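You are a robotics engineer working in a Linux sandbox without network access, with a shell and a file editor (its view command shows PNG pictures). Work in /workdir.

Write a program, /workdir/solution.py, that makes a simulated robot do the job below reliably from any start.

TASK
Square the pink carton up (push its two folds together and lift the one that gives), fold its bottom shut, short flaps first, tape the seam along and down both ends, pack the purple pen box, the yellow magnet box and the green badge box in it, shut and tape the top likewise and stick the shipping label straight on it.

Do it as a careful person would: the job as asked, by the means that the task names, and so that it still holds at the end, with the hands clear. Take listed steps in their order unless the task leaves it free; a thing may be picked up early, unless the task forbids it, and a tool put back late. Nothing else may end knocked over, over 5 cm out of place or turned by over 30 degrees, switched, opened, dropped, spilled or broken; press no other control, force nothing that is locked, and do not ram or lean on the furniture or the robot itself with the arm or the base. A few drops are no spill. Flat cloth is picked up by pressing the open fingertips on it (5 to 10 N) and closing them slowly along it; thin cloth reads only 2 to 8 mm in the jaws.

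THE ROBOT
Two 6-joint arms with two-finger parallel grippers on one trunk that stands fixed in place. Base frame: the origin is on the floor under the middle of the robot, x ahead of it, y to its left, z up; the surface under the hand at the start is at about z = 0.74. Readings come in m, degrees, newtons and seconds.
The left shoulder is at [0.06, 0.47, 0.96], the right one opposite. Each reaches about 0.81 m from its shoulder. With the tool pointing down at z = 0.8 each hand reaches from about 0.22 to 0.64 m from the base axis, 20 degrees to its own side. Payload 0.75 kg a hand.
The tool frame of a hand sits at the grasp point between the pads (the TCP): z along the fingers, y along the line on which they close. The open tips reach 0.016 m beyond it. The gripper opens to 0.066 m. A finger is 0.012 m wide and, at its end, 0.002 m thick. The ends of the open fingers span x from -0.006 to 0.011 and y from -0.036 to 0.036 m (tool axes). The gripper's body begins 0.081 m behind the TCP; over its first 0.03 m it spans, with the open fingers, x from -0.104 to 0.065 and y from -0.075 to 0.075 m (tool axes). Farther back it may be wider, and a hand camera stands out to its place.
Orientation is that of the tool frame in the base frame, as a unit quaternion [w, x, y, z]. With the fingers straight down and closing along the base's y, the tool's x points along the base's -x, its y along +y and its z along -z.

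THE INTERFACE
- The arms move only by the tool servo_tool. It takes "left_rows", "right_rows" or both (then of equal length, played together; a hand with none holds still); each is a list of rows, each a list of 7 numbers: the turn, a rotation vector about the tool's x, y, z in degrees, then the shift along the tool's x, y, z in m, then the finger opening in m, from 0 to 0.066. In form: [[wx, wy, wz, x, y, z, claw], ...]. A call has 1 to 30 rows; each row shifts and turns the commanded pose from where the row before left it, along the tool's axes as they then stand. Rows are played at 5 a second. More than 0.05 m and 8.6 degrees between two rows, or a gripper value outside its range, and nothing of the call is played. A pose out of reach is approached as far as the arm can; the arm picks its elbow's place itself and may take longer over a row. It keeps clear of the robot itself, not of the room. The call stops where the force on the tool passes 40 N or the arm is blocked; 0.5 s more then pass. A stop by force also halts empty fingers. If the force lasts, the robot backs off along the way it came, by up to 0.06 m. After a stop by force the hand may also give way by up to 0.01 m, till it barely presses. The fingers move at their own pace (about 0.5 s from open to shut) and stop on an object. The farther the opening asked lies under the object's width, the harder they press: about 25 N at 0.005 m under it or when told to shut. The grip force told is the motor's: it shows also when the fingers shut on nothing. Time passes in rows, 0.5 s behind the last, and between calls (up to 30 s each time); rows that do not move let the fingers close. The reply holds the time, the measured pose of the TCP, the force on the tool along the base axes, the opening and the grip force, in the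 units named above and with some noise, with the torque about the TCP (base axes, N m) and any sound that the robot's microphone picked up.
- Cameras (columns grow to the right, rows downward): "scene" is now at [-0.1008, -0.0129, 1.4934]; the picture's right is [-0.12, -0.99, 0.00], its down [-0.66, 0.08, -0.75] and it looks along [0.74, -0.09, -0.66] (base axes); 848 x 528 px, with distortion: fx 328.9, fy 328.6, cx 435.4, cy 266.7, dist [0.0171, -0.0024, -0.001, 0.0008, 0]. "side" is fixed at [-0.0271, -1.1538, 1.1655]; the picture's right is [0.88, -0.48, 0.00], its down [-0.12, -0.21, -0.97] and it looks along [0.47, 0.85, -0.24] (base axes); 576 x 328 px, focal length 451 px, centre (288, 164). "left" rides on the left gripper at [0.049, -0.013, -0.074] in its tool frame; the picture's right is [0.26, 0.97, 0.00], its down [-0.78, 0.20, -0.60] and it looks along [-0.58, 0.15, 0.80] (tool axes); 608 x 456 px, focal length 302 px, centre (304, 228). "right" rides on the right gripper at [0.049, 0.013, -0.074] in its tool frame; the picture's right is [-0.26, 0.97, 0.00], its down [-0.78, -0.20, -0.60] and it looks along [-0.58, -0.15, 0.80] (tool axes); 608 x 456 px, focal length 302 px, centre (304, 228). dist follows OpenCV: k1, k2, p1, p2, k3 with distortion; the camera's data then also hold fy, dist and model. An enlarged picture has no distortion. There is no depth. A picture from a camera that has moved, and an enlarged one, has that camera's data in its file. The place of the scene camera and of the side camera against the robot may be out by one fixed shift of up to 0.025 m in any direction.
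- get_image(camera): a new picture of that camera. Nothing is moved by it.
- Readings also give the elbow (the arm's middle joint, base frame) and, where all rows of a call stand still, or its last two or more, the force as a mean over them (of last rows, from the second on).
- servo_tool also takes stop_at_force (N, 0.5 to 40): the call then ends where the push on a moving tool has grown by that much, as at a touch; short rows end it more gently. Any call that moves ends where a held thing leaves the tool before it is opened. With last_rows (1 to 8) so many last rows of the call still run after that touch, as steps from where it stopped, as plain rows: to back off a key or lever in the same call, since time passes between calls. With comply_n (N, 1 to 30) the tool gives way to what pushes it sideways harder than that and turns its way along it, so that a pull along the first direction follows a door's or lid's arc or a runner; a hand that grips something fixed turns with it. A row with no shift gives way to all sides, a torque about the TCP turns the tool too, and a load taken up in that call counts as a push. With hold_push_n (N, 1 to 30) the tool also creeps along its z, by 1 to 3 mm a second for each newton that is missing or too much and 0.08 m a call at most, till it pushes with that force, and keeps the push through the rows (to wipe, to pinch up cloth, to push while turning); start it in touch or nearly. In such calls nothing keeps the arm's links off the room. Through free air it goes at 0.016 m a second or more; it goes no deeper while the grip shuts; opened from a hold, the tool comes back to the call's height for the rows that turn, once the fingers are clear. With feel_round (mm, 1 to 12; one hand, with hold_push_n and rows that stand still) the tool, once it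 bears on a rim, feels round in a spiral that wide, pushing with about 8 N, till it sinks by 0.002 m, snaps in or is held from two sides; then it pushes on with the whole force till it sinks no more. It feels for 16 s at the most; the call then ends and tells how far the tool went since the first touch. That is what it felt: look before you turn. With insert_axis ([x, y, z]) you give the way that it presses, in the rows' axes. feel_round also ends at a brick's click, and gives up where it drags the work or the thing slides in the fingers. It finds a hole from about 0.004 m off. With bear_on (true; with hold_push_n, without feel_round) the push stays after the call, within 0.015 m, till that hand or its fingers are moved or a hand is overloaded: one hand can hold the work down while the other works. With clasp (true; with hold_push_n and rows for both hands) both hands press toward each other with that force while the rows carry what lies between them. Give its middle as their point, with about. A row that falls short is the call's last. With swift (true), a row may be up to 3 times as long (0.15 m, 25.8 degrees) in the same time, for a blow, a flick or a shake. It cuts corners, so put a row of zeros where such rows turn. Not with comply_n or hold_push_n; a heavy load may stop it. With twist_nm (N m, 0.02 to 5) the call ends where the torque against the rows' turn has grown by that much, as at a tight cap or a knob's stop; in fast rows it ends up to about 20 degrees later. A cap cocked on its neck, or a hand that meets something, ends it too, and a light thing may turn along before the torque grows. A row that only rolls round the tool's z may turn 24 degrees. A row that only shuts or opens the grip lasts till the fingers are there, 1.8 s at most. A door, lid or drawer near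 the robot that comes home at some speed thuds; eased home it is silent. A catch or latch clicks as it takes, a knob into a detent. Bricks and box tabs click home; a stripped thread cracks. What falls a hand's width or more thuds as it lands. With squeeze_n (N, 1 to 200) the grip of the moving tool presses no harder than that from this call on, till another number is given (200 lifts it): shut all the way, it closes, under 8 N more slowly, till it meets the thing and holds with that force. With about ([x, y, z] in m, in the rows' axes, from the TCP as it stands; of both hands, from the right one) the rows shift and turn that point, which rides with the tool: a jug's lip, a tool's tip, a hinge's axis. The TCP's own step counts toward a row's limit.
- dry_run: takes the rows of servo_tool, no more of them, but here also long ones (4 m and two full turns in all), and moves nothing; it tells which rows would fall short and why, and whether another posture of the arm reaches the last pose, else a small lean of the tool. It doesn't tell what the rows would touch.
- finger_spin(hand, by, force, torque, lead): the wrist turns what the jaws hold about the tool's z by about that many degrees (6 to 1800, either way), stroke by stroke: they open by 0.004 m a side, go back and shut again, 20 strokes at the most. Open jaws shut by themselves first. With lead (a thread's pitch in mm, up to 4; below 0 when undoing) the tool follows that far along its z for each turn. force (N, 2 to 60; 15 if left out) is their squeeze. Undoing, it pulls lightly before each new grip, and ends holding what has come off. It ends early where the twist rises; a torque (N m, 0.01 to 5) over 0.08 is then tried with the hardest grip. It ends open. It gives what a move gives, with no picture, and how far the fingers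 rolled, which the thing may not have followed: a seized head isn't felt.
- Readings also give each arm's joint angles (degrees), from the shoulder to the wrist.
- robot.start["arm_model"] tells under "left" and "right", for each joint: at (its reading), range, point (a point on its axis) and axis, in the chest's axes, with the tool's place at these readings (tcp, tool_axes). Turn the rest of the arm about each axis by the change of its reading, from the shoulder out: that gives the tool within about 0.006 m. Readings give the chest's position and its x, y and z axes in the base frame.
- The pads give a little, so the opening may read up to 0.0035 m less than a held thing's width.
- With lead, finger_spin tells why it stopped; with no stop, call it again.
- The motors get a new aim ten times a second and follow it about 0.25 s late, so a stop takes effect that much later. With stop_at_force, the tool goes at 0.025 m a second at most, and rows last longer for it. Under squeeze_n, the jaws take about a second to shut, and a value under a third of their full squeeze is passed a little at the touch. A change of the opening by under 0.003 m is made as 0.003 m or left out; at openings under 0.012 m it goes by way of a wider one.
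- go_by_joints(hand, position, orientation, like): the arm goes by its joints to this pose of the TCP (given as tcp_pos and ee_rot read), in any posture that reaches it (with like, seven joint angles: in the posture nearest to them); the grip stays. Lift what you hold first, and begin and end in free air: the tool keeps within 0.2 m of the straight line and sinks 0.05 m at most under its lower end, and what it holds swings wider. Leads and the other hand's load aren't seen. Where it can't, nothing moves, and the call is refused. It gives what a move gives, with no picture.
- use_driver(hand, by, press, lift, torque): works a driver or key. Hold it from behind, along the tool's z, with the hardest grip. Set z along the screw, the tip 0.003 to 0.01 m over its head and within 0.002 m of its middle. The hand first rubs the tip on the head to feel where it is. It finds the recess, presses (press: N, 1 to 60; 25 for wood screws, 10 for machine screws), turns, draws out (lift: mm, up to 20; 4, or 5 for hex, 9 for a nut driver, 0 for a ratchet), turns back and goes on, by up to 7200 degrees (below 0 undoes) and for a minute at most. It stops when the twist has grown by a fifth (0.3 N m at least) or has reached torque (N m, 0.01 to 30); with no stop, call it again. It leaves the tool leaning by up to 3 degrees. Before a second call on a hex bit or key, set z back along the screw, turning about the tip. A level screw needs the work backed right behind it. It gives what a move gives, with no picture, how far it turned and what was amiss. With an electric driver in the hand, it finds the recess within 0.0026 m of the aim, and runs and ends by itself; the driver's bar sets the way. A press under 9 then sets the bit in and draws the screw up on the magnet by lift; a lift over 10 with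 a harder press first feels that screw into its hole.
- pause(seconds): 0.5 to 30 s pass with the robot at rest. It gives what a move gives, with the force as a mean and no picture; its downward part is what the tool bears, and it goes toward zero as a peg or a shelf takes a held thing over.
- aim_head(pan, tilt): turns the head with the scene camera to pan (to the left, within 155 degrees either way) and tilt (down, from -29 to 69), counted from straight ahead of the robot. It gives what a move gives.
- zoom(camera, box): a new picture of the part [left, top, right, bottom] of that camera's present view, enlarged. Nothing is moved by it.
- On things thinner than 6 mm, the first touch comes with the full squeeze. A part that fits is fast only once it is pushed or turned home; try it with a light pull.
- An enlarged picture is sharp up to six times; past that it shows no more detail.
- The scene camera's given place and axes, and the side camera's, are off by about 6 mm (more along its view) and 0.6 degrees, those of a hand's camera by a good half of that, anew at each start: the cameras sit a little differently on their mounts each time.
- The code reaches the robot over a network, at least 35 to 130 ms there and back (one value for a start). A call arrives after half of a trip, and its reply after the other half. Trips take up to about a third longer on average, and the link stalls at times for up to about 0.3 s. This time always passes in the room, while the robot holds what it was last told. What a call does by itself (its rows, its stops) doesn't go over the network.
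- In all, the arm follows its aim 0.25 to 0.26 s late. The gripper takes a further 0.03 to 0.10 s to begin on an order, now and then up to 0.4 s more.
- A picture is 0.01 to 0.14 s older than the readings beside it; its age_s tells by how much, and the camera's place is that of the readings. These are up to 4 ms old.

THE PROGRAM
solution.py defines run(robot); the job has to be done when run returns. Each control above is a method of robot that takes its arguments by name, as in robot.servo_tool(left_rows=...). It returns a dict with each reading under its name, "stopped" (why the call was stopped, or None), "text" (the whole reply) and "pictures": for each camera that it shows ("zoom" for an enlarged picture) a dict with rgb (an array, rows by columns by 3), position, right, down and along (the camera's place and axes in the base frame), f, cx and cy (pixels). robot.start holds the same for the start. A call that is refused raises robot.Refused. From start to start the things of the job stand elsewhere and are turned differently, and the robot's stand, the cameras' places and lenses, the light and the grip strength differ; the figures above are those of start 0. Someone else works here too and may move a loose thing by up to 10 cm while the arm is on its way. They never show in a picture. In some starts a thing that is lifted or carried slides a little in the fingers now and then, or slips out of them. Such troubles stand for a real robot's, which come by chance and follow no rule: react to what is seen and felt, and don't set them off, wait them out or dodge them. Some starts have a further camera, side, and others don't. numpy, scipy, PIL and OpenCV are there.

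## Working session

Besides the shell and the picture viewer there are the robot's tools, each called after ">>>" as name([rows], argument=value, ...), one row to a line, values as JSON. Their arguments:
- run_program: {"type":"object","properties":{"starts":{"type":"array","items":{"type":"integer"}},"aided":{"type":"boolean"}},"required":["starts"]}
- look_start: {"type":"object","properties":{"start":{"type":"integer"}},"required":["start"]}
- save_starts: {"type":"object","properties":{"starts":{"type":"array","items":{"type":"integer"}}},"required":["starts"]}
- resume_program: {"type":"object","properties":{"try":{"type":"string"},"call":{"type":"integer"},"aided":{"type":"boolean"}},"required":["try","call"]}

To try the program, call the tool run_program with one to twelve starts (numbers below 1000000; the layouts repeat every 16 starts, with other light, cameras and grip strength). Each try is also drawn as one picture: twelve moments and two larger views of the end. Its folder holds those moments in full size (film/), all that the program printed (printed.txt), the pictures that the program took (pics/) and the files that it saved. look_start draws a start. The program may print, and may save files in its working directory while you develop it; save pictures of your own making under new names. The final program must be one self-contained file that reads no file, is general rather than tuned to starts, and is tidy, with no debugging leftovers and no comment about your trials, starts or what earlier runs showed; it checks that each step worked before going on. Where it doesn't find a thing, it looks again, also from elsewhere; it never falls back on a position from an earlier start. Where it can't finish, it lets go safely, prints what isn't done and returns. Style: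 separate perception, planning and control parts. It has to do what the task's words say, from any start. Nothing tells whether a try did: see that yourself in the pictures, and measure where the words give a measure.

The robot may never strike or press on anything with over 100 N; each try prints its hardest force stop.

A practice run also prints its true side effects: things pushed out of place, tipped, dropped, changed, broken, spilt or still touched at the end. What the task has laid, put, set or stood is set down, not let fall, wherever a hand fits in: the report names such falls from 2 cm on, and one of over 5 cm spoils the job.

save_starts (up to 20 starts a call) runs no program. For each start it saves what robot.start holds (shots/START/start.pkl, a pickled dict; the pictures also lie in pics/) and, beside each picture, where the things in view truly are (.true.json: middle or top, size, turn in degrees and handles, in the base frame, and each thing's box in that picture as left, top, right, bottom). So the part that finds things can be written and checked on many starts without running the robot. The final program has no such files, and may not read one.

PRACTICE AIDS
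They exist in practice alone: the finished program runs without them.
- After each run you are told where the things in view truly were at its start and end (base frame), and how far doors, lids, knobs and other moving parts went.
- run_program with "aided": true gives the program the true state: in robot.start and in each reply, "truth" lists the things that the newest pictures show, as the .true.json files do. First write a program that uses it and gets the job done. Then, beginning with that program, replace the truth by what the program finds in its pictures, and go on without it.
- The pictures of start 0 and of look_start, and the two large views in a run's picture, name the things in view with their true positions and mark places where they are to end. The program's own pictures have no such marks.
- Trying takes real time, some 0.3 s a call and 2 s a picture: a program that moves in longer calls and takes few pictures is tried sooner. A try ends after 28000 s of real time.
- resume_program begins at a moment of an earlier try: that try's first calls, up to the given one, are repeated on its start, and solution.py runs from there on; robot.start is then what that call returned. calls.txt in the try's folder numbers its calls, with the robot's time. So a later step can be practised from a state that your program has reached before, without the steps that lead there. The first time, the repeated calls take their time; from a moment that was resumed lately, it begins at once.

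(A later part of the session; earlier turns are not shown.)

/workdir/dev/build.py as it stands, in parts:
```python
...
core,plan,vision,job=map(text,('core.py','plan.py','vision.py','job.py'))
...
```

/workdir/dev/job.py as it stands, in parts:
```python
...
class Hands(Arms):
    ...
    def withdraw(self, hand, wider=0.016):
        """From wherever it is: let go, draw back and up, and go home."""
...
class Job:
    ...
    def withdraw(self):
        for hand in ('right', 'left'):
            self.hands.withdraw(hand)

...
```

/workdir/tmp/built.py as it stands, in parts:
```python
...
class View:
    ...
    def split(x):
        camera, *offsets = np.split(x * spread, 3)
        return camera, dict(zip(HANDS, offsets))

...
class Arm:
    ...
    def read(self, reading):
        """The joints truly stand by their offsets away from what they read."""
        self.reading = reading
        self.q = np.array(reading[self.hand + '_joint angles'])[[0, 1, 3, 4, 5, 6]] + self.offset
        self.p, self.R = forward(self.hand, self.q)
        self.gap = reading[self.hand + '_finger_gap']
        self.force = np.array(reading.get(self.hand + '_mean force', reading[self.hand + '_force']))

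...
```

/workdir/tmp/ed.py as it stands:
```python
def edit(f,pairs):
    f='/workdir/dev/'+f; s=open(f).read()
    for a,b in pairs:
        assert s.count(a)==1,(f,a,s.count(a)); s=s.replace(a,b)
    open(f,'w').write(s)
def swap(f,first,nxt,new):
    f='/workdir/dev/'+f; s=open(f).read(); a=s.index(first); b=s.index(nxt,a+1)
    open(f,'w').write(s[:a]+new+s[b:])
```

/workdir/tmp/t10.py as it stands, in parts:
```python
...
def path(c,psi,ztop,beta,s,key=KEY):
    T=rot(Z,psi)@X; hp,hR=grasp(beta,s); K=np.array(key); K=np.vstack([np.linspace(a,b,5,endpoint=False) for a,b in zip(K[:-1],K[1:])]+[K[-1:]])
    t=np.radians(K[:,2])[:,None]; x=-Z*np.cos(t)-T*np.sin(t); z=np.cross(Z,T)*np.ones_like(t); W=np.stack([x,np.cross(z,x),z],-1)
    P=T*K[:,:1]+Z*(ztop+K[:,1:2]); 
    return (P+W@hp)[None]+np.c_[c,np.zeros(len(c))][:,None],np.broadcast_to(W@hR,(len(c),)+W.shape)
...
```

```bash
cd /workdir; cat dev/job.py
```

```text
from vision import *

# ------------------------------------------------------- control of the job

HOME = {hand: Way(np.array([0.33, 0.47 * s, 1.09]), leaning(X, 12), OPEN, np.zeros(3)) for hand, s in HANDS.items()}


def see(*tags): pass  # dev
def part(plans, first, last=None):
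    return {hand: ways[first:last] for hand, ways in plans.items()}


class Hands(Arms):
    """The moves that every step uses."""

    def enter(self, **plans):
        """Bring hands through free air to the first of their ways, in the posture that suits them all."""
        ways = {hand: in_a_row(plan) for hand, plan in plans.items()}
        for hand, w in ways.items():
            posture, room = best_posture(hand, w)
            if room < 5: print('   room', hand, round(room))  # dev
            require(posture is not None, f'the {hand} arm does not reach its work')
            self.jump(hand, w[0].p, w[0].R, posture)
        self.move(**{hand: w[0] for hand, w in ways.items()})
        self.settle(*ways)

    def home(self, *hands):
        for hand in hands:
            self[hand].contact, self[hand].load = Z * TIP, []
            self.jump(hand, HOME[hand].p, HOME[hand].R, [0, 0, 90, 0, 70, 0])

    def bear(self, *hands):
        """Shift the hands' ways along their push to where they meet the work, so that the push is as planned."""
        arms = [self[hand] for hand in hands]
        before = arms[0].way.p
        for _ in range(3):
            past = np.clip(np.mean([arm.miss @ unit(arm.way.push) for arm in arms]), -0.012, 0.012)
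            print('   bear', hands, round(past * 1000))  # dev
            if abs(past) < 0.002:
                break
            self.move(**{arm.hand: Way(arm.way.p + unit(arm.way.push) * past) for arm in arms}, speed=0.05)
        return arms[0].way.p - before

    def withdraw(self, hand, wider=0.016):
        """From wherever it is: let go, draw back and up, and go home."""
        arm = self[hand]
        arm.contact, arm.load = Z * TIP, []
        for back in (0.04, 0.02, 0):
            try:
                arm.replan()
                if arm.p[2] < 1.05:
                    self.fingers(hand, min(OPEN, arm.gap + wider))
                    self.move(**{hand: plan_retreat(hand, arm.q, back)}, speed=0.1)
                return self.home(hand)
            except Trouble as trouble:
                print(f'While the {hand} hand drew back: {trouble}')


def hand_look(hands, eyes, hand, plan):
    hands.enter(**{hand: plan})
    view = eyes.hand_view(hand)
    hands.home(hand)
    return view


class TapeGun:
    """Takes the tape gun in the right hand, runs it over the carton and lays it back."""

    POSTURE = [-11, 10, 105, -170, -60, -10]

    def __init__(self, hands, eyes):
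        self.hands, self.eyes, self.arm = hands, eyes, hands['right']
        self.place = None
        self.place = self.look()
        self.hold = self.track = self.level = self.firm = self.gap = None
        self.taken = False

    def views(self):
        """Its place, the table round that, and from the right hand what the carton hides."""
        if self.place:
            yield self.eyes.view(self.place.at(*GUN_MASS), 0.15)
        yield from (self.eyes.view(np.array([0.58, -0.35, TABLE]), 0.3, pan) for pan in (0, -25))
        for x, y in ((0.7, -0.2), (0.7, -0.42), (0.68, 0.05), (0.5, -0.3)):
            yield hand_look(self.hands, self.eyes, 'right', plan_gun_look(np.array([x, y, TABLE])))

    def look(self):
        roller, self.axes = first_found('tape gun', find_lying_gun, self.views())
        self.lying = Place(roller, heading(self.axes[:, 0]))
        return self.lying

    def is_in_place(self):
        """Where someone else has shifted the gun, that is its place from then on."""
        lying, on_plate = self.look(), self.axes[2, 2] > 0
        if on_plate and not self.taken and not lying.near(self.place, 0.03, 45) and lying.near(self.place, 0.15, 45):
            self.place = self.place._replace(middle=lying.middle)
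        self.taken = not (on_plate and lying.near(self.place, 0.03, 9))
        return not self.taken

    def fetch(self, carton):
        """Bring a gun that has fallen back toward its place; held lightly, it hangs and can be laid on its plate."""
        hands = self.hands
        down, carry, lay = plan = choose_gun_fetch(self.lying.middle, self.axes, self.place, carton)
        hands.fingers('right', OPEN)
        hands.enter(right=plan)
        hands.move(right=down[1])
        hands.settle('right')
        hands.move(right=down[2], speed=0.05)
        if down[2].grip is None:
            hands.fingers('right', SHUT, 12)
            require(self.arm.gap > 0.003, 'the fingers have missed the tape gun')
        see('gun fetched', 'right')  # dev
        hands.move(right=carry, speed=0.1)
        see('gun hangs', 'right')  # dev
        if lay:
            hands.fingers('right', SHUT)
            hands.move(right=lay, speed=0.08)
        see('gun laid', 'right')  # dev
        hands.withdraw('right', OPEN)

    @property
    def held(self):
        return self.hold is not None and 0.015 < self.arm.gap < 0.036

    def take(self, carton):
        require(self.is_in_place(), 'the tape gun is out of its place')
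        hands, lying = self.hands, self.lying
        down, up = plan_gun_lift(lying)
        hands.jump('right', down[0].p, down[0].R, self.POSTURE)
        require(self.look().near(lying, 0.008, 3), 'the tape gun has moved')
        hands.move(right=down[:2])
        hands.settle('right')
        hands.move(right=down[2], speed=0.05)
        hands.fingers('right', SHUT)
        see('gun gripped', 'right')  # dev
        self.hold, self.track, self.level, self.taken = FRESH_HOLD, carton, carton.middle[2], True
        require(self.held, 'the fingers have missed the tape gun')
        self.firm = float(np.clip((self.arm.reading['right_finger_force'] - 20) / 8, 0, 1))
        hands.move(right=up[:-1], speed=0.1, turn=25, rest=0)
        self.arm.contact, self.arm.load = self.hold.roller, [(self.hold.roller + self.hold.axes @ GUN_MASS, -Z * GUN_WEIGHT)]
        hands.move(right=up[-1:] + plan_gun_approach(carton, self.hold))
        self.gap = self.arm.gap

    def sight(self):
        """See how the gun sits in the fingers."""
        arm = self.arm
        view = self.eyes.view(arm.p - Z * 0.06, 0.16)
        hold = find_held_gun(view, self.track, self.hold, arm.p, arm.R, arm.way.push)
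        require(hold is not None, 'the tape gun does not show where it should')
        self.hold = hold
        require(np.all(np.abs(hold.slid) < [0.022, 0.01, 0.012]), 'the tape gun has slid in the fingers')

    def roll(self, *stances, twist=0.0, **how):
        """Take the gun through stances along its track, the hand twisted round the handle; gives what was heard."""
        hold = self.hold.twisted(twist)
        self.hands.sounds, self.arm.contact = '', hold.roller
        self.hands.move(right=[plan_tape(self.track, hold, *stance) for stance in stances], **{'speed': 0.035, **how})
        see('gun rolled', self, stances[-1], twist)  # dev
        return self.hands.sounds

    def takes(self, *stances, **how):
        """Whether the tape is heard to unroll on the way."""
        heard = self.roll(*stances, **how)
        require('snap' not in heard, 'the tape has torn')
        return 'rip' in heard

    def shift_track(self, by):
        self.track = self.track._replace(middle=self.track.middle + by)

    @property
    def pried(self):
        """Degrees by which the gun has turned in a weak grip, prying the fingers apart."""
        return float(np.clip((self.arm.gap - self.gap - 0.0003) * GUN_PRY, 0, 25))

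    def press_end(self, end, stance, tries):
        """Press the roller on the far (1) or the near (-1) end, each time harder and twisting the hand on; gives whether the tape takes."""
        for k in range(tries):
            self.shift_track(-self.track.u * end * 0.004 * (k > 0))
            if self.takes(stance, twist=end * (self.pried + min(self.pried, 3)) * (k > 0), speed=0.03, rest=2):
                return True
        return False

    def dab_far_end(self, z, tries):
        """The roller sinks below z as it is pressed on, and the more so in a weak grip."""
        self.sight()
        self.roll((0.156, z, -32))
        self.hands.settle('right')
        return self.takes((0.142, z, -33)) or self.press_end(1, (0.136, z, -33, -4.8, 1.5), tries)

    def up_far_end(self):
        """Begin the strip low on the far end, press it on again higher up, and take it round the edge."""
        track, low = self.track._replace(middle=self.track.at(0 if self.level > UPRIGHT else 0.005)), -0.024 - 0.01 * self.firm
        self.track = track._replace(middle=track.at(0, -0.005))
        self.roll((0.162, low, -15), speed=0.08)
        dabs = int(self.dab_far_end(low, 2))
        for below, z in ((low, low + 0.022), (low + 0.022, low + 0.03)):
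            if dabs < 2:
                self.roll((0.15, below, -30), (0.156, z, -20))
                dabs += self.dab_far_end(z, 2 if dabs else 3)
        require(dabs, 'the tape does not take on the far end')
        self.track = track
        self.takes((0.142, -0.012, -30), (0.139, 0.01, -14), (0.134, 0.03, -5), speed=0.03)
        for _ in range(3):
            taken = self.land(0.102)
            if self.arm.miss @ (self.track.u - Z) < 0.011:
                break
            self.shift_track(-self.track.u * 0.01)
        if not taken:
            self.land_again(0.102)

    def land(self, u, aside=0.0, force=6):
        """Lift the roller, aim it and set it on the seam; steered under load, the gun would swing in the fingers."""
        tilt = top_tilt(u)
        taken = self.takes((u + 0.008, 0.028, tilt - 6, -0.5, 0, aside))
        self.sight()
        return self.takes((u + 0.006, 0.028, tilt - 5, -0.5, 0, aside), (u, 0.014, tilt - 2, -0.5, 1, aside),
                          (u, 0.012, tilt, -0.5, force, aside), speed=0.03) or taken

    def land_again(self, u):
        self.shift_track(self.track.a * next((aside for aside in (0, -0.01, 0.01, 0) if self.land(u, aside, 8)), 0))

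    def bear(self):
        self.shift_track(self.hands.bear('right'))
        require(self.track.middle[2] > self.level - 0.024, 'the roller is not on the top')

    def along_top(self, *stops):
        for u in stops:
            self.bear()
            if not self.takes((u, 0.012, top_tilt(u), 0, 5 + self.firm)):
                self.land_again(u)

    def down_near_end(self):
        """Feel for the near edge, roll down the end and tip the blade onto the tape."""
        self.bear()
        for u in np.arange(-0.11, -0.2, -0.012).round(3).tolist():
            self.roll((u, 0.012, 45, 0, 5 + self.firm))
            if self.arm.miss @ (self.track.u + Z) < -0.007:
                break
        else:
            raise Trouble('the roller does not find the near edge')
        self.shift_track(self.track.u * (u + 0.127))
        steep = 66 if self.level > UPRIGHT else 61
        self.roll((-0.137, -0.012, steep - 4), (-0.137, -0.032, steep))
        for _ in range(3):
            if self.arm.miss[2] > 0.008:
                self.shift_track(-self.track.u * 0.012)
                self.roll((-0.137, -0.032, steep))
        self.hands.move(left=Way(push=self.hands['left'].way.push - self.track.u * 2.5))
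        require(self.press_end(-1, (-0.136, -0.032, steep + 1, 3.3, 1.4), 7), 'the tape does not take on the near end')
        self.roll((-0.136, -0.05, steep, 4, 1.6), twist=-self.pried, speed=0.03)
        require(any('snap' in self.roll((-0.136, -0.05, tilt, 3), twist=-self.pried, turn=12) for tilt in (48, 43, 38, 33, 28)),
                'the blade does not cut')

    def put_back(self):
        """From anywhere on its track; the left hand leaves the carton once the gun is clear of it."""
        hands = self.hands
        down, up = plan_gun_lift(self.place._replace(middle=self.place.at(-GUN_CREEP)), self.hold.slid)
        if self.arm.load:
            clear, back = plan_gun_return(self.track, self.hold, self.arm.tip)
            hands.move(right=clear, speed=0.08)
            hands.withdraw('left')
            hands.move(right=back + up[-1:])
            hands.move(right=up[-2], speed=0.05)
            self.arm.contact, self.arm.load = Z * TIP, []
            hands.move(right=up[-3::-1], speed=0.1, turn=25, rest=0)
        hands.move(right=down[2]._replace(grip=SHUT, push=-Z * 2), speed=0.1, turn=25)
        see('gun laid', 'right')  # dev
        self.hold = None
        hands.fingers('right', 0.05)
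        hands.move(right=down[1::-1], speed=0.1)
        hands.home('right')


class Job:
    """The steps of the job. Each looks at how things stand, acts, and looks again."""

    def __init__(self, robot):
        self.hands = Hands(robot)
        self.eyes = Eyes(self.hands)

    def steps(self):
        return [('look round', self.survey), ('make room', self.clear_table), ('square the carton up', self.stand_up),
                ('shut and tape its bottom', self.seal), ('turn it over', self.turn_over),
                *((f'pack the {name} box', partial(self.pack, name)) for name in BOXES),
                ('shut and tape its top', self.seal), ('stick the label on', self.stick_label), ('put the tape gun back', self.tidy_gun)]

    def achieve(self, check, act, trouble, tries=4):
        """Act till the check finds that it has worked."""
        for _ in range(tries):
            if check():
                return
            try:
                act()
            except Trouble as setback:
                print(f'Setback: {setback}')
                see('setback')  # dev
                self.withdraw()
        require(check(), trouble)

    def withdraw(self):
        for hand in ('right', 'left'):
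            self.hands.withdraw(hand)

    # ---- getting ready

    def survey(self):
        eyes = self.eyes
        self.hands.home(*HANDS)
        eyes.balance()
        self.achieve(lambda: eyes.correction.any(), self.calibrate, 'the fingertips are not to be seen', 2)
        for hand in HANDS:
            self.achieve(lambda: self.hands[hand].offset[5], partial(self.calibrate_roll, hand), f'the {hand} camera does not see the carton', 3)
        eyes.decoys = find_decoys(eyes.view(*eyes.WHOLE))
        self.front = max(0.4, eyes.find("table's edge", find_table_edge) + 0.095)
        self.label = eyes.find('label', find_fed_label)
        self.gun = TapeGun(self.hands, eyes)
        print('   front', self.front, 'label', self.label, 'gun', self.gun.place)  # dev

    def calibrate(self):
        """Show the fingertips to the head's camera, and learn how the camera and the joints truly stand."""
        hands, sightings = self.hands, []
        for hand in HANDS:
            hands.fingers(hand, SHUT)
            for way in plan_showing(hand, self.eyes.overview['position']):
                hands.jump(hand, way.p, way.R, best_posture(hand, [way])[0])
                sightings += self.eyes.sighting(hand)
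< truncated lines 326-447 >
... 0.2)])
        hands.move(right=plan_corner(flat, fold, 106, -u - Z * 9), speed=0.05)
        hands.move(right=[plan_corner(flat, fold + u * 0.01, angle, -Z * 8) for angle in (120, 130, 138)], speed=0.06)
        see('overbent', 'right')  # dev
        hands.call('pause', seconds=4)
        hands.move(right=[lifted(plan_corner(flat, fold, angle, 0), (u + Z) * off)
                          for angle, off in ((130, 0.01), (115, 0.02), (100, 0.03), (85, 0.05))], speed=0.1)
        hands.home(*HANDS)

    def square(self):
        goal = Place(np.array([self.front, -0.11, TABLE]), -90)

        def is_square():
            _, self.tube, self.opening = self.eyes.find('carton', find_tube)
            print('   tube', self.tube, self.opening)  # dev
            return self.opening > 72

        def push_and_lift():
            self.clear_table()
            flat = Place(np.r_[self.tube.at(-WIDTH / 2 * cosd(self.opening))[:2], TABLE], self.tube.yaw)
            if self.opening < 12 and not flat.near(goal, 0.018, 5):
                return self.drag(flat, goal)
            for hand in HANDS:
                self.hands[hand].contact = fold_contact(hand)
            if self.opening < 12:
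                self.pop(flat)
            else:
                self.take_corner(flat, self.opening)
            self.open_out(flat, max(25, self.opening))

        self.achieve(is_square, push_and_lift, 'the carton does not stay square', 10)

    def stand_up(self):
        """Square the carton, and stand it on its top flaps."""
        hands, goal = self.hands, self.side_place(ON_FLAPS)
        self.carton, self.flaps = None, {'left': 0, 'right': 0, 'near': 0, 'far': 0}

        def stands():
            self.carton = self.carton and self.eyes.find('carton', lambda view: find_standing(view, goal, self.flaps))
            return bool(self.carton)

        def swing():
            self.square()
            ways = plan_stand_up(self.tube, goal)
            hands.enter(left=ways)
            hands.move(left=ways[1])
            hands.settle('left')
            hands.move(left=ways[2], speed=0.08)
            hands.fingers('left', SHUT, 15)
            see('flap pinched', 'left')  # dev
            require(hands['left'].gap > 0.0015, 'the fingers have missed the flap')
            self.carton = goal
            hands.move(left=ways[3:8], speed=0.1, turn=30)
            hands.move(left=ways[8], speed=0.03)
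            see('stood', 'left')  # dev
            hands.fingers('left', 0.04)
            hands.move(left=ways[9:], speed=0.1)
            hands.home('left')

        self.achieve(stands, swing, 'the carton does not stand')

    # ---- shutting and taping

    def look(self, **flaps):
        """Find the carton and its flaps, which are thought to stand at the given angles."""
        self.carton, self.flaps = self.eyes.carton(self.carton, {**self.flaps, **flaps})
        return self.carton

    def side_place(self, height):
        return Place(np.array([self.front + 0.01, -0.055, height]), -72)

    def bring(self, goal, spread=False):
        """Draw the carton to goal by its long flaps and, if asked, bend them outward; by its walls where they lean in."""
        hands, spreading = self.hands, [spread]

        def carry():
            plans = {hand: plan_carry(self.carton, goal, hand, float(np.clip(-self.flaps[hand], -10, 35)), spreading[0]) for hand in HANDS}
            take, draw, bend, leave = ({hand: plans[hand][k] for hand in HANDS} for k in range(4))
            hands.enter(**plans)
            hands.move(**take, speed=0.08)
            hands.move(**{hand: Way(grip=SHUT) for hand in HANDS}, rest=5, options={'squeeze_n': 12})
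            see('flaps pinched', 'left', 'right')  # dev
            require(all(hands[hand].gap > 0.0015 for hand in HANDS), 'the fingers have missed a flap')
            hands.move(**draw, speed=0.08, turn=25)
            self.carton = goal
            hands.move(**{hand: Way(grip=0.03) for hand in HANDS}, options={'squeeze_n': 200})
            if spreading[0]:
                hands.move(**bend, speed=0.06, rest=8)
                self.flaps.update(left=-15, right=-15)
                spreading[0] = False
            hands.move(**leave, speed=0.08)
            hands.home(*HANDS)

        def slide():
            plans = plan_slide(self.carton, goal)
            hands.enter(**plans)
            hands.move(**part(plans, 1, 2))
            hands.move(**part(plans, 2, 3), speed=0.04)
            hands.bear(*HANDS)
            hands.move(**part(plans, 3, -2), speed=0.05, turn=20)
            self.carton = goal
            hands.move(**part(plans, -2), speed=0.1)
            hands.home(*HANDS)

        self.achieve(lambda: self.look().near(goal, 0.02, 7) and not spreading[0], lambda: slide() if self.long_flaps_in() else carry(),
                     'the carton cannot be drawn into place')

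    def long_flaps_in(self):
        return max(self.flaps['left'], self.flaps['right']) > 25

    def shut_short_flaps(self):
        """Fold both well past shut and hold them there, so that they spring back no further than shut."""
        hands, empty = self.hands, self.carton.middle[2] > UPRIGHT
        self.bring(self.side_place(self.carton.middle[2]), empty or max(self.flaps['left'], self.flaps['right']) > -4)
        ways = {'left': plan_short_flap(self.carton, 'left', 148 if empty else 138), 'right': plan_short_flap(self.carton, 'right', 148)}
        hands.enter(**{hand: [lifted(w[0], Z * 0.04)] + w for hand, w in ways.items()})
        hands.move(**ways, speed=0.06, turn=30)
        see('short flaps', 'left', 'right')  # dev
        hands.call('pause', seconds=25)
        hands.move(**{hand: [lifted(w[5], Z * 0.005), lifted(w[4], Z * 0.02), lifted(w[4], Z * 0.11)] for hand, w in ways.items()}, speed=0.08)
        hands.home(*HANDS)
        self.look(near=85, far=85)
        require(min(self.flaps['near'], self.flaps['far']) > 55, 'a short flap has stayed open')

    def shut_long_flaps(self):
        """One after the other; in the end the left hand holds both down."""
        hands, carton, empty = self.hands, self.carton, self.carton.middle[2] > UPRIGHT
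        plans = {'left': plan_back_stop(carton) if empty else plan_wedge(carton), 'right': plan_first_flap(carton)}
        hands.enter(right=plans['right'], left=plans['left'] + ([] if empty else plan_climb(carton)) + plan_second_flap(carton) + plan_straddle(carton))
        hands.move(**part(plans, 1, 3), speed=0.06)
        if not empty:
            sunk = hands.bear('left')
            plans['left'] = [way._replace(p=way.p + sunk) for way in plans['left']]
        hands.move(**part(plans, 3), speed=0.06)
        see('first flap', 'left', 'right')  # dev
        require(np.linalg.norm(hands['right'].miss) < 0.025, 'the right flap has jammed')
        require(self.look(right=90).near(carton, 0.03, 10), 'the carton has slid away from the hand')
        carton, held = self.carton, hands['right'].way
        hands.move(left=plans['left'][1] if empty else plan_climb(carton))
        hands.move(left=plan_second_flap(carton), right=[held._replace(push=held.push + carton.a * brace) for brace in (0, 1.5, 3.5, 2, 0)], speed=0.05)
        see('second flap', 'left', 'right')  # dev
        require(np.linalg.norm(hands['left'].miss) < 0.025, 'the left flap has jammed')
        hands.call('pause', seconds=5)
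        straddle = plan_straddle(self.look(left=90))
        hands.move(left=straddle[:-2], speed=0.1)
        hands.settle('left')
        hands.move(left=straddle[-2:], speed=0.05)
        hands.move(right=[lifted(held, Z * 0.01), lifted(held, Z * 0.1 - carton.a * 0.06)])
        hands.home('right')
        see('straddle', 'left')  # dev
        self.look()
        require(min(self.flaps['left'], self.flaps['right']) > 65, 'a long flap has sprung open')

    def tape(self):
        hands, gun, carton = self.hands, self.gun, self.carton
        try:
            gun.take(carton)
            gun.up_far_end()
            gun.along_top(0.065, 0.03)
            beside = plan_side_hold(carton)
            hands.move(left=beside[:-1], speed=0.12)
            hands.move(left=beside[-1], speed=0.05)
            gun.along_top(-0.01, -0.05, -0.09)
            gun.down_near_end()
        finally:
            if gun.held:
                gun.put_back()

    def tidy_gun(self):
        self.achieve(self.gun.is_in_place, lambda: self.gun.fetch(self.look()), 'the tape gun cannot be brought to its place', 6)

    def seal(self):
        """Shut the flaps that point up, the short ones first, and tape the seam."""
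        def is_sealed():
            carton = self.look()
            view = self.eyes.view(carton.middle, 0.18)
            share = seam_tape(view, carton)
            if share < 0.15:
                self.flaps.update({side: min(self.flaps[side], 50) for side in HANDS})
                self.look()
            return (share > 0.95 and end_is_taped(view, carton, -1)
                    and end_is_taped(hand_look(self.hands, self.eyes, 'right', plan_far_look(carton)), carton, 1))

        def shut_and_tape():
            self.tidy_gun()
            if not self.long_flaps_in():
                self.shut_short_flaps()
                see('mark', 'short')  # dev
            self.bring(Place(np.array([self.front, -0.105, self.carton.middle[2]]), -23))
            see('mark', 'work')  # dev
            self.shut_long_flaps()
            see('mark', 'long')  # dev
            self.tape()

        self.achieve(is_sealed, shut_and_tape, 'the seam is not taped', 7)

    # ---- packing and labelling

    def turn_over(self):
        hands, goal = self.hands, Place(np.array([self.front - 0.015, 0, UPRIGHT]), -20)

        def is_turned():
            carton = self.look()
            return seam_tape(self.eyes.view(carton.middle, 0.18), carton) < 0.4

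        def clasp_and_turn():
            self.tidy_gun()
            self.clear_table()
            carton = self.look()
            plans = {hand: plan_turn_over(carton, goal, hand) for hand in HANDS}
            hands.enter(**plans)
            hands.move(**part(plans, 1, 2))
            hands.settle(*HANDS)
            hands.move(**part(plans, 2, 3), speed=0.04)
            hands.bear(*HANDS)
            see('clasped', 'left', 'right')  # dev
            hands.move(**part(plans, 3, -3), speed=0.08, turn=30)
            hands.move(**part(plans, -3, -2), speed=0.03)
            see('turned', 'left', 'right')  # dev
            hands.move(**part(plans, -2), speed=0.1)
            hands.home(*HANDS)

        self.achieve(is_turned, clasp_and_turn, 'the carton cannot be turned over', 3)
        self.carton, self.flaps = goal, dict.fromkeys(self.flaps, 0)
        self.bring(goal._replace(middle=goal.middle + Y * 0.015), True)

    def pack(self, name):
        hands, eyes = self.hands, self.eyes

        def is_packed():
            finder = partial(find_packed, carton=self.look(), name=name)
            self.boxes[name] = (finder(eyes.view(*eyes.WHOLE))
                                or finder(hand_look(hands, eyes, 'right', plan_overlook('right', self.carton.middle, 0.08)))
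                                or eyes.find(f'{name} box', finder))
            return self.boxes[name] is True

        def put_in():
            carton, size = self.carton, self.boxes[name].size
            ways = [plan_packing(carton, name, size, above) for above in (0.21, 0.11, 0.07, 0.02)]
            box, pitch, roll = self.pick(name, PACKING[name][2], self.obstacles(name) + [carton], ways)
            width = hands['left'].gap
            try:
                hands.move(left=[plan_box_grip(box, pitch, roll, 0.21)] + ways[:2], turn=50)
                hands.settle('left')
                hands.move(left=ways[2:] + [plan_packing(carton, name, size, -0.002, 1.5)], speed=0.06)
                see('box in', 'left')  # dev
                require(hands['left'].miss[2] < 0.012, f'the {name} box does not go down')
            except Trouble:
                if hands['left'].gap > width - 0.008:
                    self.set_down(box, pitch, roll, 0.21)
                raise
            hands.fingers('left', min(OPEN, width + 0.014))
            hands.move(left=ways[::-1], speed=0.1)
            hands.home('left')

        self.achieve(is_packed, put_in, f'the {name} box is not in the carton', 6)
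        del self.boxes[name]

    def stick_label(self):
        hands = self.hands

        def is_stuck():
            top = self.look().middle[2] + LID
            view = self.eyes.view(self.carton.middle, 0.18)
            self.stuck = find_label(view, view.masks['pink'], top)
            print('   label on carton', self.stuck, self.carton)  # dev
            return self.stuck is not None

        def press(spot, *us):
            for u in us:
                hands.move(right=[plan_smoothing(spot, u, *step) for step in ((0.018,), (0, 6), (0, 6))], speed=0.06)
                if u != 0:
                    hands.move(right=plan_smoothing(spot, u, 0.018), rest=0)

        def peel_and_lay():
            label = self.eyes.find('label', find_fed_label, self.label.at(0.012), 0.13)
            (take, peel, lay), spot = plan_labelling(label, self.carton), label_spot(self.carton)
            hands.enter(left=take + peel + lay)
            hands.move(left=take[1])
            hands.settle('left')
            hands.move(left=take[2], speed=0.04)
            hands.fingers('left', SHUT)
            see('label pinched', 'left')  # dev
            hands.move(left=peel, speed=0.05)
            hands.move(left=lay[:2])
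            left_behind = find_fed_label(self.eyes.view(label.at(0.012), 0.13))
            require(not (left_behind and left_behind.near(label, 0.015, 10)), 'the label has stayed on its feeder')
            hands.settle('left')
            see('label over', 'left')  # dev
            hands.move(left=lay[2:5], speed=0.03)
            hands.enter(right=[plan_smoothing(spot, 0.04, 0.08), plan_smoothing(spot, -0.04, 0)])
            press(spot, 0.04, 0)
            hands.move(left=lay[5], rest=3)
            hands.move(left=lay[6], speed=0.04)
            hands.move(left=lay[7])
            hands.home('left')
            hands.move(right=plan_smoothing(spot, 0, 0.018), rest=0)
            press(spot, -0.04)
            hands.move(right=plan_smoothing(spot, -0.04, 0.1))
            hands.home('right')

        self.achieve(is_stuck, peel_and_lay, 'the label is not on the carton', 3)
        require(abs(wrap(self.stuck.yaw - self.carton.yaw, 180)) < 6, 'the label is askew')


def run(robot):
    job = Job(robot)
    steps = job.steps()
    for k, (_, step) in enumerate(steps):
        try:
            step()
        except Trouble as trouble:
            job.withdraw()
            print(f'Stopped: {trouble}. Not done: ' + '; '.join(name for name, _ in steps[k:]) + '.')
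            return
    print('The carton is packed, taped and labelled.')
```

```bash
cd /workdir; sed -n 322,450p dev/job.py
```

```text
            hands.fingers(hand, SHUT)
            for way in plan_showing(hand, self.eyes.overview['position']):
                hands.jump(hand, way.p, way.R, best_posture(hand, [way])[0])
                sightings += self.eyes.sighting(hand)
            hands.home(hand)
        found = calibration(sightings)
        require(found is not None, 'the sightings of the fingertips do not agree')
        self.eyes.correction, offsets = found
        for hand, offset in offsets.items():
            hands[hand].correct(np.r_[offset[:5], 0])
        print('   calibration', len(sightings), self.eyes.correction, offsets)  # dev

    def calibrate_roll(self, hand):
        """The hand's camera sees the carton turned by as much as the last joint is off."""
        hands, eyes = self.hands, self.eyes
        _, tube, opening = eyes.find('carton', find_tube)
        misfit, seen, _ = match_tube(hand_look(hands, eyes, hand, plan_overlook(hand, tube.middle, 0.19)), tube.middle, tube.yaw, opening, 1)
        print('   roll offset', hand, round(misfit, 3), np.round((seen.middle - tube.middle) * 1000), round(seen.yaw - tube.yaw, 1))  # dev
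        require(misfit < 0.06 and seen.near(tube, 0.05, 10) and eyes.find('carton', find_tube)[1].near(tube, 0.006, 1.5), 'the cameras do not agree')
        hands[hand].correct(np.r_[np.zeros(5), HANDS[hand] * wrap(tube.yaw - seen.yaw)])

    def obstacles(self, name):
        feeder = Place(self.label.at(0.012), self.label.yaw, (0.145, 0.12))
        return [box for other, box in self.boxes.items() if other != name] + [feeder]

    def pick(self, name, pitch, others, then=()):
        """Take a box in the left hand; gives the box's frame, and the hand's pitch and roll on it."""
        hands = self.hands
        box, pitch, roll = choose_box_grip(self.boxes[name], others, pitch)
        hands.enter(left=[plan_box_grip(box, pitch, roll, above, OPEN) for above in (0.09, 0, 0.09)] + list(then))
        hands.move(left=plan_box_grip(box, pitch, roll, 0.06))
        hands.settle('left')
        seen = self.eyes.find(f'{name} box', lambda view: find_box(view, name), box.middle, 0.16)
        print('   box', name, box, 'again', np.round((seen.middle - box.middle) * 1000), round(wrap(seen.yaw - box.yaw, 90)), pitch, roll)  # dev
        require(seen.near(box, 0.012, 10, 90), f'the {name} box has moved')
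        hands.move(left=plan_box_grip(box, pitch, roll, -0.002), speed=0.07)
        hands.fingers('left', SHUT, 12)
        see('box gripped', 'left')  # dev
        require(hands['left'].gap > box.size[1] - 0.008, f'the fingers have missed the {name} box')
        return box, pitch, roll

    def set_down(self, spot, pitch, roll, height):
        """Lift the box in the left hand to a height, and put it on the table."""
        hands = self.hands
        hands.shift('left', Z * (spot.middle[2] + height - hands['left'].tip[2]))
        hands.move(left=[plan_box_grip(spot, pitch, roll, above) for above in (height, 0.012)], turn=60)
        hands.move(left=plan_box_grip(spot, pitch, roll, -0.003), speed=0.04)
        hands.fingers('left', OPEN)
        hands.shift('left', Z * 0.09)
        hands.home('left')

    def clear_table(self):
        """Move the boxes out of the left hand's way."""
        def in_the_way():
            return [name for name, box in self.boxes.items() if outline(box)[:, 1].min() < 0.21]

        def is_clear():
            self.boxes = self.eyes.boxes(BOXES)
            return not in_the_way()

        def park():
            name = max(in_the_way(), key=lambda name: self.boxes[name].middle[1])
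            box, pitch, roll = self.pick(name, 0, self.obstacles(name))
            self.set_down(plan_parking(box, self.obstacles(name)), pitch, roll, 0.055)

        self.achieve(is_clear, park, 'the boxes are in the way', 9)

    # ---- squaring up

    def drag(self, flat, goal):
        hands, plans = self.hands, {hand: plan_drag(flat, goal, hand) for hand in HANDS}
        hands.enter(**plans)
        hands.move(**part(plans, 1, 3))
        hands.move(**part(plans, 3, -2), speed=0.06, turn=15)
        hands.move(**part(plans, -2))
        hands.home(*HANDS)

    def pop(self, flat):
        """Push the two folds together, the right one upward, and rock the fingers till that fold gives."""
        hands, u = self.hands, flat.u
        fold = flat.at(-(LENGTH + CARD) / 2, 0, 0.004)
        span = u * (LENGTH + WIDTH + CARD) + Z * 0.005

        def beside(off, above, left_push=(0, 0, 0), right_push=(0, 0, 0)):
            return {'left': plan_fold(flat, 'left', fold - u * off + Z * above, 10, left_push),
                    'right': plan_fold(flat, 'right', fold + span + u * off + Z * above, 10, right_push)}

        def press(tilt, force, more):
            hands.move(left=plan_fold(flat, 'left', fold, 23.6 + tilt + more, u * force - Z * 5),
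                       right=plan_fold(flat, 'right', fold + rot(flat.a, -tilt) @ span, 17.4 - tilt + more, rot(flat.a, -tilt) @ u * -force),
                       speed=0.06, turn=15)
            see('pressed', flat, (tilt, force, more))  # dev
            return np.linalg.norm(hands['right'].tip - hands['left'].tip)

        hands.enter(left=[plan_fold(flat, 'left', fold - u * 0.02 + Z * z, lean) for z, lean in ((0.09, 20), (0, 10), (0, 47))],
                    right=[beside(0.02, z)['right'] for z in (0.09, 0)])
        hands.move(**beside(0.018, 0.015))
        hands.settle(*HANDS)
        hands.move(**beside(0.018, 0, -Z * 3, -Z), speed=0.05)
        hands.move(**beside(0, 0, u * 6 - Z * 3, -u * 6), speed=0.04)
        shut = press(10, 6, -12)
        rocking = [(force, more * sign) for force, sign in ((9, 1), (10.5, -1), (12, 1)) for more in range(-9, 10, 3)]
        require(any(press(12, force, more) < shut - 0.011 for force, more in rocking), 'the fold does not give')

    def take_corner(self, flat, angle):
        """Put the hands to a tube that is partly open."""
        fold = flat.at(-(LENGTH + CARD) / 2, 0, 0.004)
        left, right = plan_fold(flat, 'left', fold, 38), plan_corner(flat, fold, angle, np.zeros(3))
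        plans = {hand: [lifted(way, Z * above - flat.u * HANDS[hand] * 0.025) for above in (0.09, 0)]
                 for hand, way in (('left', left), ('right', right))}
        self.hands.enter(**plans)
        self.hands.move(**part(plans, 1), speed=0.08)
        self.hands.move(left=left, right=right, speed=0.04)

    def open_out(self, flat, first):
        """Lift the fold till the tube is square, and on beyond, so that it springs back no further than square."""
        hands, u = self.hands, flat.u
        fold, slide = flat.at(-(LENGTH + CARD) / 2, 0, 0.004), np.clip(flat.middle[1] + 0.17, 0, 0.08)
        for angle in (angle for angle in (45, 60, 75, 92) if angle > first):
            share = min(1, (angle - first) / (80 - first))
            hands.move(left=plan_fold(flat, 'left', fold + u * slide * share, 38 + 9 * share, u * 5 - Z * 1.5),
                       right=plan_corner(flat, fold + u * slide * share, angle, -u * 3 - Z * angle / 30), speed=0.08, rest=0)
        fold = fold + u * ((hands['left'].tip - fold) @ u)
        hands.move(right=plan_corner(flat, fold, 94, -u * 2 - Z * 7), speed=0.06)
        see('square', 'left', 'right')  # dev
        hands.move(left=[lifted(hands['left'].way, by) for by in (-u * 0.04, -u * 0.12 + Z * 0.2)])
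        hands.move(right=plan_corner(flat, fold, 106, -u - Z * 9), speed=0.05)
        hands.move(right=[plan_corner(flat, fold + u * 0.01, angle, -Z * 8) for angle in (120, 130, 138)], speed=0.06)
        see('overbent', 'right')  # dev
```

```bash
cd /workdir; cat dev/core.py
```

```text
from collections import namedtuple
from functools import partial
from itertools import product

import cv2
import numpy as np
from scipy.spatial.transform import Rotation

X, Y, Z = np.eye(3)
HANDS = {'left': 1, 'right': -1}
OPEN, SHUT, TIP = 0.066, 0.0, 0.016


class Trouble(Exception):
    """A step did not work."""


class Refusal(Trouble):
    """The robot did not begin a move."""


def require(condition, trouble):
    if not condition:
        raise Trouble(trouble)


# ---------------------------------------------------------------- geometry

def unit(v):
    v = np.asarray(v, float)
    return v / np.linalg.norm(v)


def rot(axis, degrees):
    x, y, z = unit(axis)
    k = np.array([[0, -z, y], [z, 0, -x], [-y, x, 0]])
    a = np.radians(degrees)
    return np.eye(3) + np.sin(a) * k + (1 - np.cos(a)) * k @ k


def sind(a):
    return np.sin(np.radians(a))


def cosd(a):
    return np.cos(np.radians(a))


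def wrap(a, period=360):
    return (a + period / 2) % period - period / 2


def heading(v):
    return np.degrees(np.arctan2(v[1], v[0]))


def along(degrees):
    return np.array([cosd(degrees), sind(degrees), 0])


def rotvec(R):
    return Rotation.from_matrix(R).as_rotvec(degrees=True)


def turned(v):
    return Rotation.from_rotvec(v, degrees=True).as_matrix()


def angle_between(A, B):
    return np.linalg.norm(rotvec(A.T @ B))


def slerp(A, B, t):
    return A @ turned(rotvec(A.T @ B) * t)


def frame(z, x=None, y=None):
    """Tool axes with the fingers along z, and x or y as near to the given direction as may be."""
    z = unit(z)
    x = np.cross(y, z) if x is None else np.asarray(x, float)
    x = unit(x - z * (x @ z))
    return np.column_stack([x, np.cross(z, x), z])


def leaning(direction, lean):
    """Tool axes with the fingers lean degrees from straight down toward direction, the hand's camera below."""
    return frame(direction * sind(lean) - Z * cosd(lean), x=-direction * cosd(lean) - Z * sind(lean))


# -------------------------------------------------------------- kinematics

UPPER_ARM, FOREARM, WRIST, ELBOW_BEND = 0.3059, 0.300, 0.1997, 11.27
JOINT_RANGE = np.array([[-175, 175], [-104, 70], [25, 178], [-175, 175], [-105, 126], [-175, 175]], float)
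JOINT_STIFFNESS = np.array([45, 250, 230, 35, 70, 35])     # N m per radian
JOINT_LAG = np.array([0.25, 0.5, 0.45, 0.25, 0.25, 0.25])  # degrees by which friction holds a joint back
LINK_WEIGHTS = (7.5, 4.0, 1.8)                             # N at the elbow, the wrist and the TCP


def shoulder(hand):
    return np.array([0.06, 0.47 * HANDS[hand], 0.96])


def chain(hand, q):
    """The joints' axes, a point on each, and the pose of the TCP."""
    s, base = HANDS[hand], shoulder(hand)
    waist = rot(Z, -s * q[0])
    elbow = base + waist @ rot(Y, q[1] + ELBOW_BEND) @ Z * UPPER_ARM
    arm = waist @ rot(Y, q[1] + q[2])
    wrist = elbow + arm @ Z * FOREARM
    rolled = arm @ rot(Z, -s * q[3])
    R = rolled @ rot(Y, q[4]) @ rot(Z, -s * q[5])
    axes = np.array([-s * Z, waist @ Y, waist @ Y, -s * arm @ Z, rolled @ Y, -s * R @ Z])
    return axes, np.array([base, base, elbow, wrist, wrist, wrist]), wrist + R @ Z * WRIST, R


def forward(hand, q):
    return chain(hand, q)[2:]


def inverse(hand, p, R, near):
    """The joint angles for a pose, with the wrist turned most like in near; None if it is out of reach."""
    s = HANDS[hand]
    w = p - R @ Z * WRIST - shoulder(hand)
    d = np.linalg.norm(w)
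    if not 0.05 < d < UPPER_ARM + FOREARM:
        return None
    upper = np.degrees(np.arccos((UPPER_ARM ** 2 + d * d - FOREARM ** 2) / (2 * UPPER_ARM * d)))
    lower = np.degrees(np.arccos((FOREARM ** 2 + d * d - UPPER_ARM ** 2) / (2 * FOREARM * d)))
    slope = np.degrees(np.arccos(w[2] / d))
    arm = [-s * heading(w), slope - upper - ELBOW_BEND, upper + lower + ELBOW_BEND]
    M = (rot(Z, heading(w)) @ rot(Y, slope + lower)).T @ R
    bend, first, last = np.degrees(np.arccos(np.clip(M[2, 2], -1, 1))), heading(M[:, 2]), heading([-M[2, 0], M[2, 1]])
    options = [np.array(arm + [wrap(-s * (first + flip)), sign * bend, wrap(-s * (last + flip))])
               for flip, sign in ((0, 1), (180, -1))]
    return min(options, key=lambda q: np.abs(q - near)[3:].sum())


def joint_room(q):
    """Degrees left to the nearest end of a joint's range."""
    return -90.0 if q is None else np.minimum(q - JOINT_RANGE[:, 0], JOINT_RANGE[:, 1] - q).min()


def give(hand, q, loads):
    """Degrees by which the joints yield to the arm's weight and to loads: (point in the tool's axes, force)."""
    axes, points, p, R = chain(hand, q)
    forces = [(at, -weight * Z, joints) for at, weight, joints in zip((points[2], points[3], p), LINK_WEIGHTS, (2, 3, 6))]
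    forces += [(p + R @ at, force, 6) for at, force in loads]
    torque = sum((axes * np.cross(at - points, force)).sum(1) * (np.arange(6) < joints) for at, force, joints in forces)
    return np.degrees(torque / JOINT_STIFFNESS)


# ------------------------------------------------------------- arm control

Way = namedtuple('Way', 'p R grip push', defaults=(None, None, None, None))
Way.__doc__ = """Where the TCP is to be, the opening, and the force to be put on what it touches; None keeps a value."""


class Arm:
    """What one arm has been told, and how its soft joints are allowed for."""

    def __init__(self, hand, reading):
        self.hand, self.offset = hand, np.zeros(6)
        self.read(reading)
        self.grip = OPEN
        self.contact = Z * TIP
        self.load = []
        self.restart()

    def read(self, reading):
        """The joints truly stand by their offsets away from what they read."""
        self.reading = reading
        self.q = np.array(reading[self.hand + '_joint angles'])[[0, 1, 3, 4, 5, 6]] + self.offset
        self.p, self.R = forward(self.hand, self.q)
        self.gap = reading[self.hand + '_finger_gap']
        self.force = np.array(reading.get(self.hand + '_mean force', reading[self.hand + '_force']))

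    def correct(self, offset):
        self.offset = self.offset + offset
        self.read(self.reading)
        self.replan()

    def restart(self):
        """Take the pose that is read for the commanded one, as the robot does at the start and after a stop."""
        w, x, y, z = self.reading[self.hand + '_ee_rot']
        self.aim = self.accepted = (np.array(self.reading[self.hand + '_tcp_pos']), Rotation.from_quat([x, y, z, w]).as_matrix())
        self.replan()

    def replan(self):
        """Let the next move begin where the arm is."""
        self.way = Way(self.p, self.R, self.grip, np.zeros(3))
        self.joints, self.drag, self.trim = self.q, np.zeros(6), np.zeros(6)

    @property
    def tip(self):
        return self.p + self.R @ self.contact

    @property
    def miss(self):
        """How far the tip is from where it was to be."""
        return self.tip - self.way.p - self.way.R @ self.contact

    def aim_at(self, way):
        """The pose to command so that the arm comes to rest at way."""
        q = inverse(self.hand, way.p, way.R, self.joints)
        require(joint_room(q) >= 0, f'the {self.hand} arm does not reach {np.round(way.p, 3)}')
        self.drag = np.clip(self.drag + (q - self.joints) / 0.4, -1, 1)
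        self.joints, self.way = q, way
        wanted = q - give(self.hand, q, self.load + [(self.contact, -way.push)]) + self.drag * JOINT_LAG + self.trim - self.offset
        return forward(self.hand, np.clip(wanted, JOINT_RANGE[:, 0] - [0, 0, 8, 0, 0, 0], JOINT_RANGE[:, 1]))


def filled(way, before):
    return Way(*(old if new is None else new for new, old in zip(Way(*way), before)))


def between(a, b, t):
    return Way(a.p + (b.p - a.p) * t, slerp(a.R, b.R, t), b.grip, a.push + (np.asarray(b.push) - a.push) * t)


class Arms:
    """Moves both arms through poses in the base frame."""

    ROW_TIME, ROWS_A_CALL, ROW_SHIFT, ROW_TURN = 0.2, 30, 0.048, 8.3

    def __init__(self, robot):
        self.robot = robot
        self.arm = {hand: Arm(hand, robot.start) for hand in HANDS}
        self.sounds = ''

    def __getitem__(self, hand):
        return self.arm[hand]

    def call(self, name, **arguments):
        """Use a control of the robot. No move is meant to end in a stop."""
        try:
            reply = getattr(self.robot, name)(**arguments)
        except self.robot.Refused as refusal:
            for arm in self.arm.values():
                arm.aim = arm.accepted
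            raise Refusal(f'the robot refused: {refusal}')
        for arm in self.arm.values():
            if arm.hand + '_tcp_pos' in reply:
                arm.read(reply)
            if reply.get('stopped'):
                arm.restart()
            arm.accepted = arm.aim
        self.sounds += ''.join(line for line in reply['text'].split('\n') if line.startswith('heard'))
        require(not reply.get('stopped'), reply.get('stopped'))
        return reply

    def jump(self, hand, p, R, like, halvings=2):
        """Go by the joints, through free air, to the posture most like the given one; in two legs where one is refused."""
        arm = self[hand]
        posture = inverse(hand, p, R, np.array(like, float))
        require(posture is not None, f'the {hand} arm does not reach {np.round(p, 3)}')
        arm.joints, arm.trim, arm.drag = posture, np.zeros(6), np.sign(posture - arm.q)
        arm.aim = arm.aim_at(Way(p, R, arm.grip, np.zeros(3)))
        x, y, z, w = Rotation.from_matrix(arm.aim[1]).as_quat().tolist()
        try:
            self.call('go_by_joints', hand=hand, position=arm.aim[0].tolist(), orientation=[w, x, y, z], like=np.insert(posture, 2, 0).tolist())
        except Refusal:
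            if not halvings:
                raise
            halfway = (arm.q + posture) / 2
            self.jump(hand, np.r_[(arm.p + p)[:2] / 2, max(arm.p[2], p[2])], forward(hand, halfway)[1], halfway, halvings - 1)
            self.jump(hand, p, R, like, halvings - 1)

    def move(self, speed=0.15, turn=38, rest=1, options=None, **ways):
        """Take each named hand through its list of ways, both in step."""
        ways = {hand: w if isinstance(w, list) else [w] for hand, w in ways.items()}
        aims = {hand: [] for hand in ways}
        for k in range(max(map(len, ways.values()))):
            legs = {hand: (self[hand].way, filled(w[min(k, len(w) - 1)], self[hand].way)) for hand, w in ways.items()}
            seconds = max(max(np.linalg.norm(b.p - a.p) / speed, angle_between(a.R, b.R) / turn,
                              np.linalg.norm(b.push - a.push) / 10) for a, b in legs.values())
            steps = max(1, int(np.ceil(seconds / self.ROW_TIME - 1e-6)))
            for i in range(1, steps + 1):
                for hand, (a, b) in legs.items():
                    aims[hand].append((*self[hand].aim_at(between(a, b, i / steps)), b.grip))
        self.play({hand: a + a[-1:] * rest for hand, a in aims.items()}, options or {})

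    def play(self, aims, options):
        rows = {hand: [] for hand in aims}
        for targets in zip(*aims.values()):
            pairs = [(self[hand], target) for hand, target in zip(aims, targets)]
            parts = int(np.ceil(max(max(np.linalg.norm(p - arm.aim[0]) / self.ROW_SHIFT,
                                        angle_between(arm.aim[1], R) / self.ROW_TURN, 1) for arm, (p, R, _) in pairs)))
            for arm, (p, R, grip) in pairs:
                (p0, R0), step = arm.aim, rotvec(arm.aim[1].T @ R) / parts
                rows[arm.hand] += [[*step.tolist(), *((R0 @ turned(step * i)).T @ (p - p0) / parts).tolist(), float(grip)]
                                   for i in range(parts)]
                arm.aim, arm.grip = (p, R), grip
        for first in range(0, len(next(iter(rows.values()))), self.ROWS_A_CALL):
            batch = {hand + '_rows': r[first:first + self.ROWS_A_CALL] for hand, r in rows.items()}
            self.call('servo_tool', **batch, **options)

    def settle(self, *hands):
        """In free air: take up what is left between the wanted and the read pose."""
        for hand in hands:
            self[hand].trim += np.clip(self[hand].joints - self[hand].q, -3, 3) * 0.8
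        self.move(**{hand: Way() for hand in hands})

    def shift(self, hand, by, **how):
        self.move(**{hand: Way(self[hand].way.p + by)}, **how)

    def fingers(self, hand, opening, squeeze=200):
        self.move(**{hand: Way(grip=opening)}, rest=0, options={'squeeze_n': squeeze})
```

```bash
cd /workdir; python3 - <<'E'
import sys; sys.path.insert(0,'tmp')
from ed import edit
edit('job.py',[("""        except Trouble as trouble:
            job.withdraw()
            print(f'Stopped""","""        except Exception as trouble:
            job.withdraw()
            print(f'Stopped""")])
E
python3 dev/build.py tmp/built.py
cat > tmp/unused.py <<'E'
import ast,re,sys,builtins
src=open(sys.argv[1]).read(); t=ast.parse(src)
names=set()
for n in t.body:
    if isinstance(n,(ast.FunctionDef,ast.ClassDef)): names.add(n.name)
    if isinstance(n,ast.ClassDef):
        for m in n.body:
            if isinstance(m,ast.FunctionDef): names.add(m.name)
            if isinstance(m,ast.Assign):
                for x in ast.walk(m):
                    if isinstance(x,ast.Name) and isinstance(x.ctx,ast.Store): names.add(x.id)
    if isinstance(n,ast.Assign):
        for x in ast.walk(n):
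            if isinstance(x,ast.Name) and isinstance(x.ctx,ast.Store): names.add(x.id)
    if isinstance(n,(ast.Import,ast.ImportFrom)):
        for a in n.names: names.add(a.asname or a.name)
for k in sorted(names):
    if len(re.findall(r'\b'+k+r'\b',src))<2: print('unused',k)
# attributes stored but never loaded
st={x.attr for x in ast.walk(t) if isinstance(x,ast.Attribute) and isinstance(x.ctx,ast.Store)}
ld={x.attr for x in ast.walk(t) if isinstance(x,ast.Attribute) and isinstance(x.ctx,ast.Load)}
print('attr stored only',st-ld)
# locals stored but never loaded; args never used
for f in ast.walk(t):
    if isinstance(f,ast.FunctionDef):
        s={x.id for x in ast.walk(f) if isinstance(x,ast.Name) and isinstance(x.ctx,ast.Store)}|{a.arg for a in f.args.args}
        l={x.id for x in ast.walk(f) if isinstance(x,ast.Name) and isinstance(x.ctx,ast.Load)}
        d=s-l-{'_','self'}
        if d: print(f.name,f.lineno,d)
# undefined
alls={x.id for x in ast.walk(t) if isinstance(x,ast.Name) and isinstance(x.ctx,ast.Store)}|names|{a.arg for a in ast.walk(t) if isinstance(a,ast.arg)}|{f.name for f in ast.walk(t) if isinstance(f,ast.FunctionDef)}|{h.name for h in ast.walk(t) if isinstance(h,ast.ExceptHandler)}
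print('undefined',{x.id for x in ast.walk(t) if isinstance(x,ast.Name)}-alls-set(dir(builtins)))
print('long lines',sum(len(l)>150 for l in src.split('\n')), max(map(len,src.split('\n'))))
E
python3 tmp/unused.py tmp/built.py; grep -n "print(\|open(\|pickle\|truth\|see(" tmp/built.py
```

```text
2066 lines
unused HEIGHT
unused OPEN_FLAPS
unused __getitem__
unused run
attr stored only {'__doc__', 'force'}
pink_middle 563 {'outline'}
drag 1065 {'side'}
enter 1353 {'room'}
undefined set()
long lines 3 154
1391:                print(f'While the {hand} hand drew back: {trouble}')
1623:                print(f'Setback: {setback}')
2063:            print(f'Stopped: {trouble}. Not done: ' + '; '.join(name for name, _ in steps[k:]) + '.')
2065:    print('The carton is packed, taped and labelled.')
```

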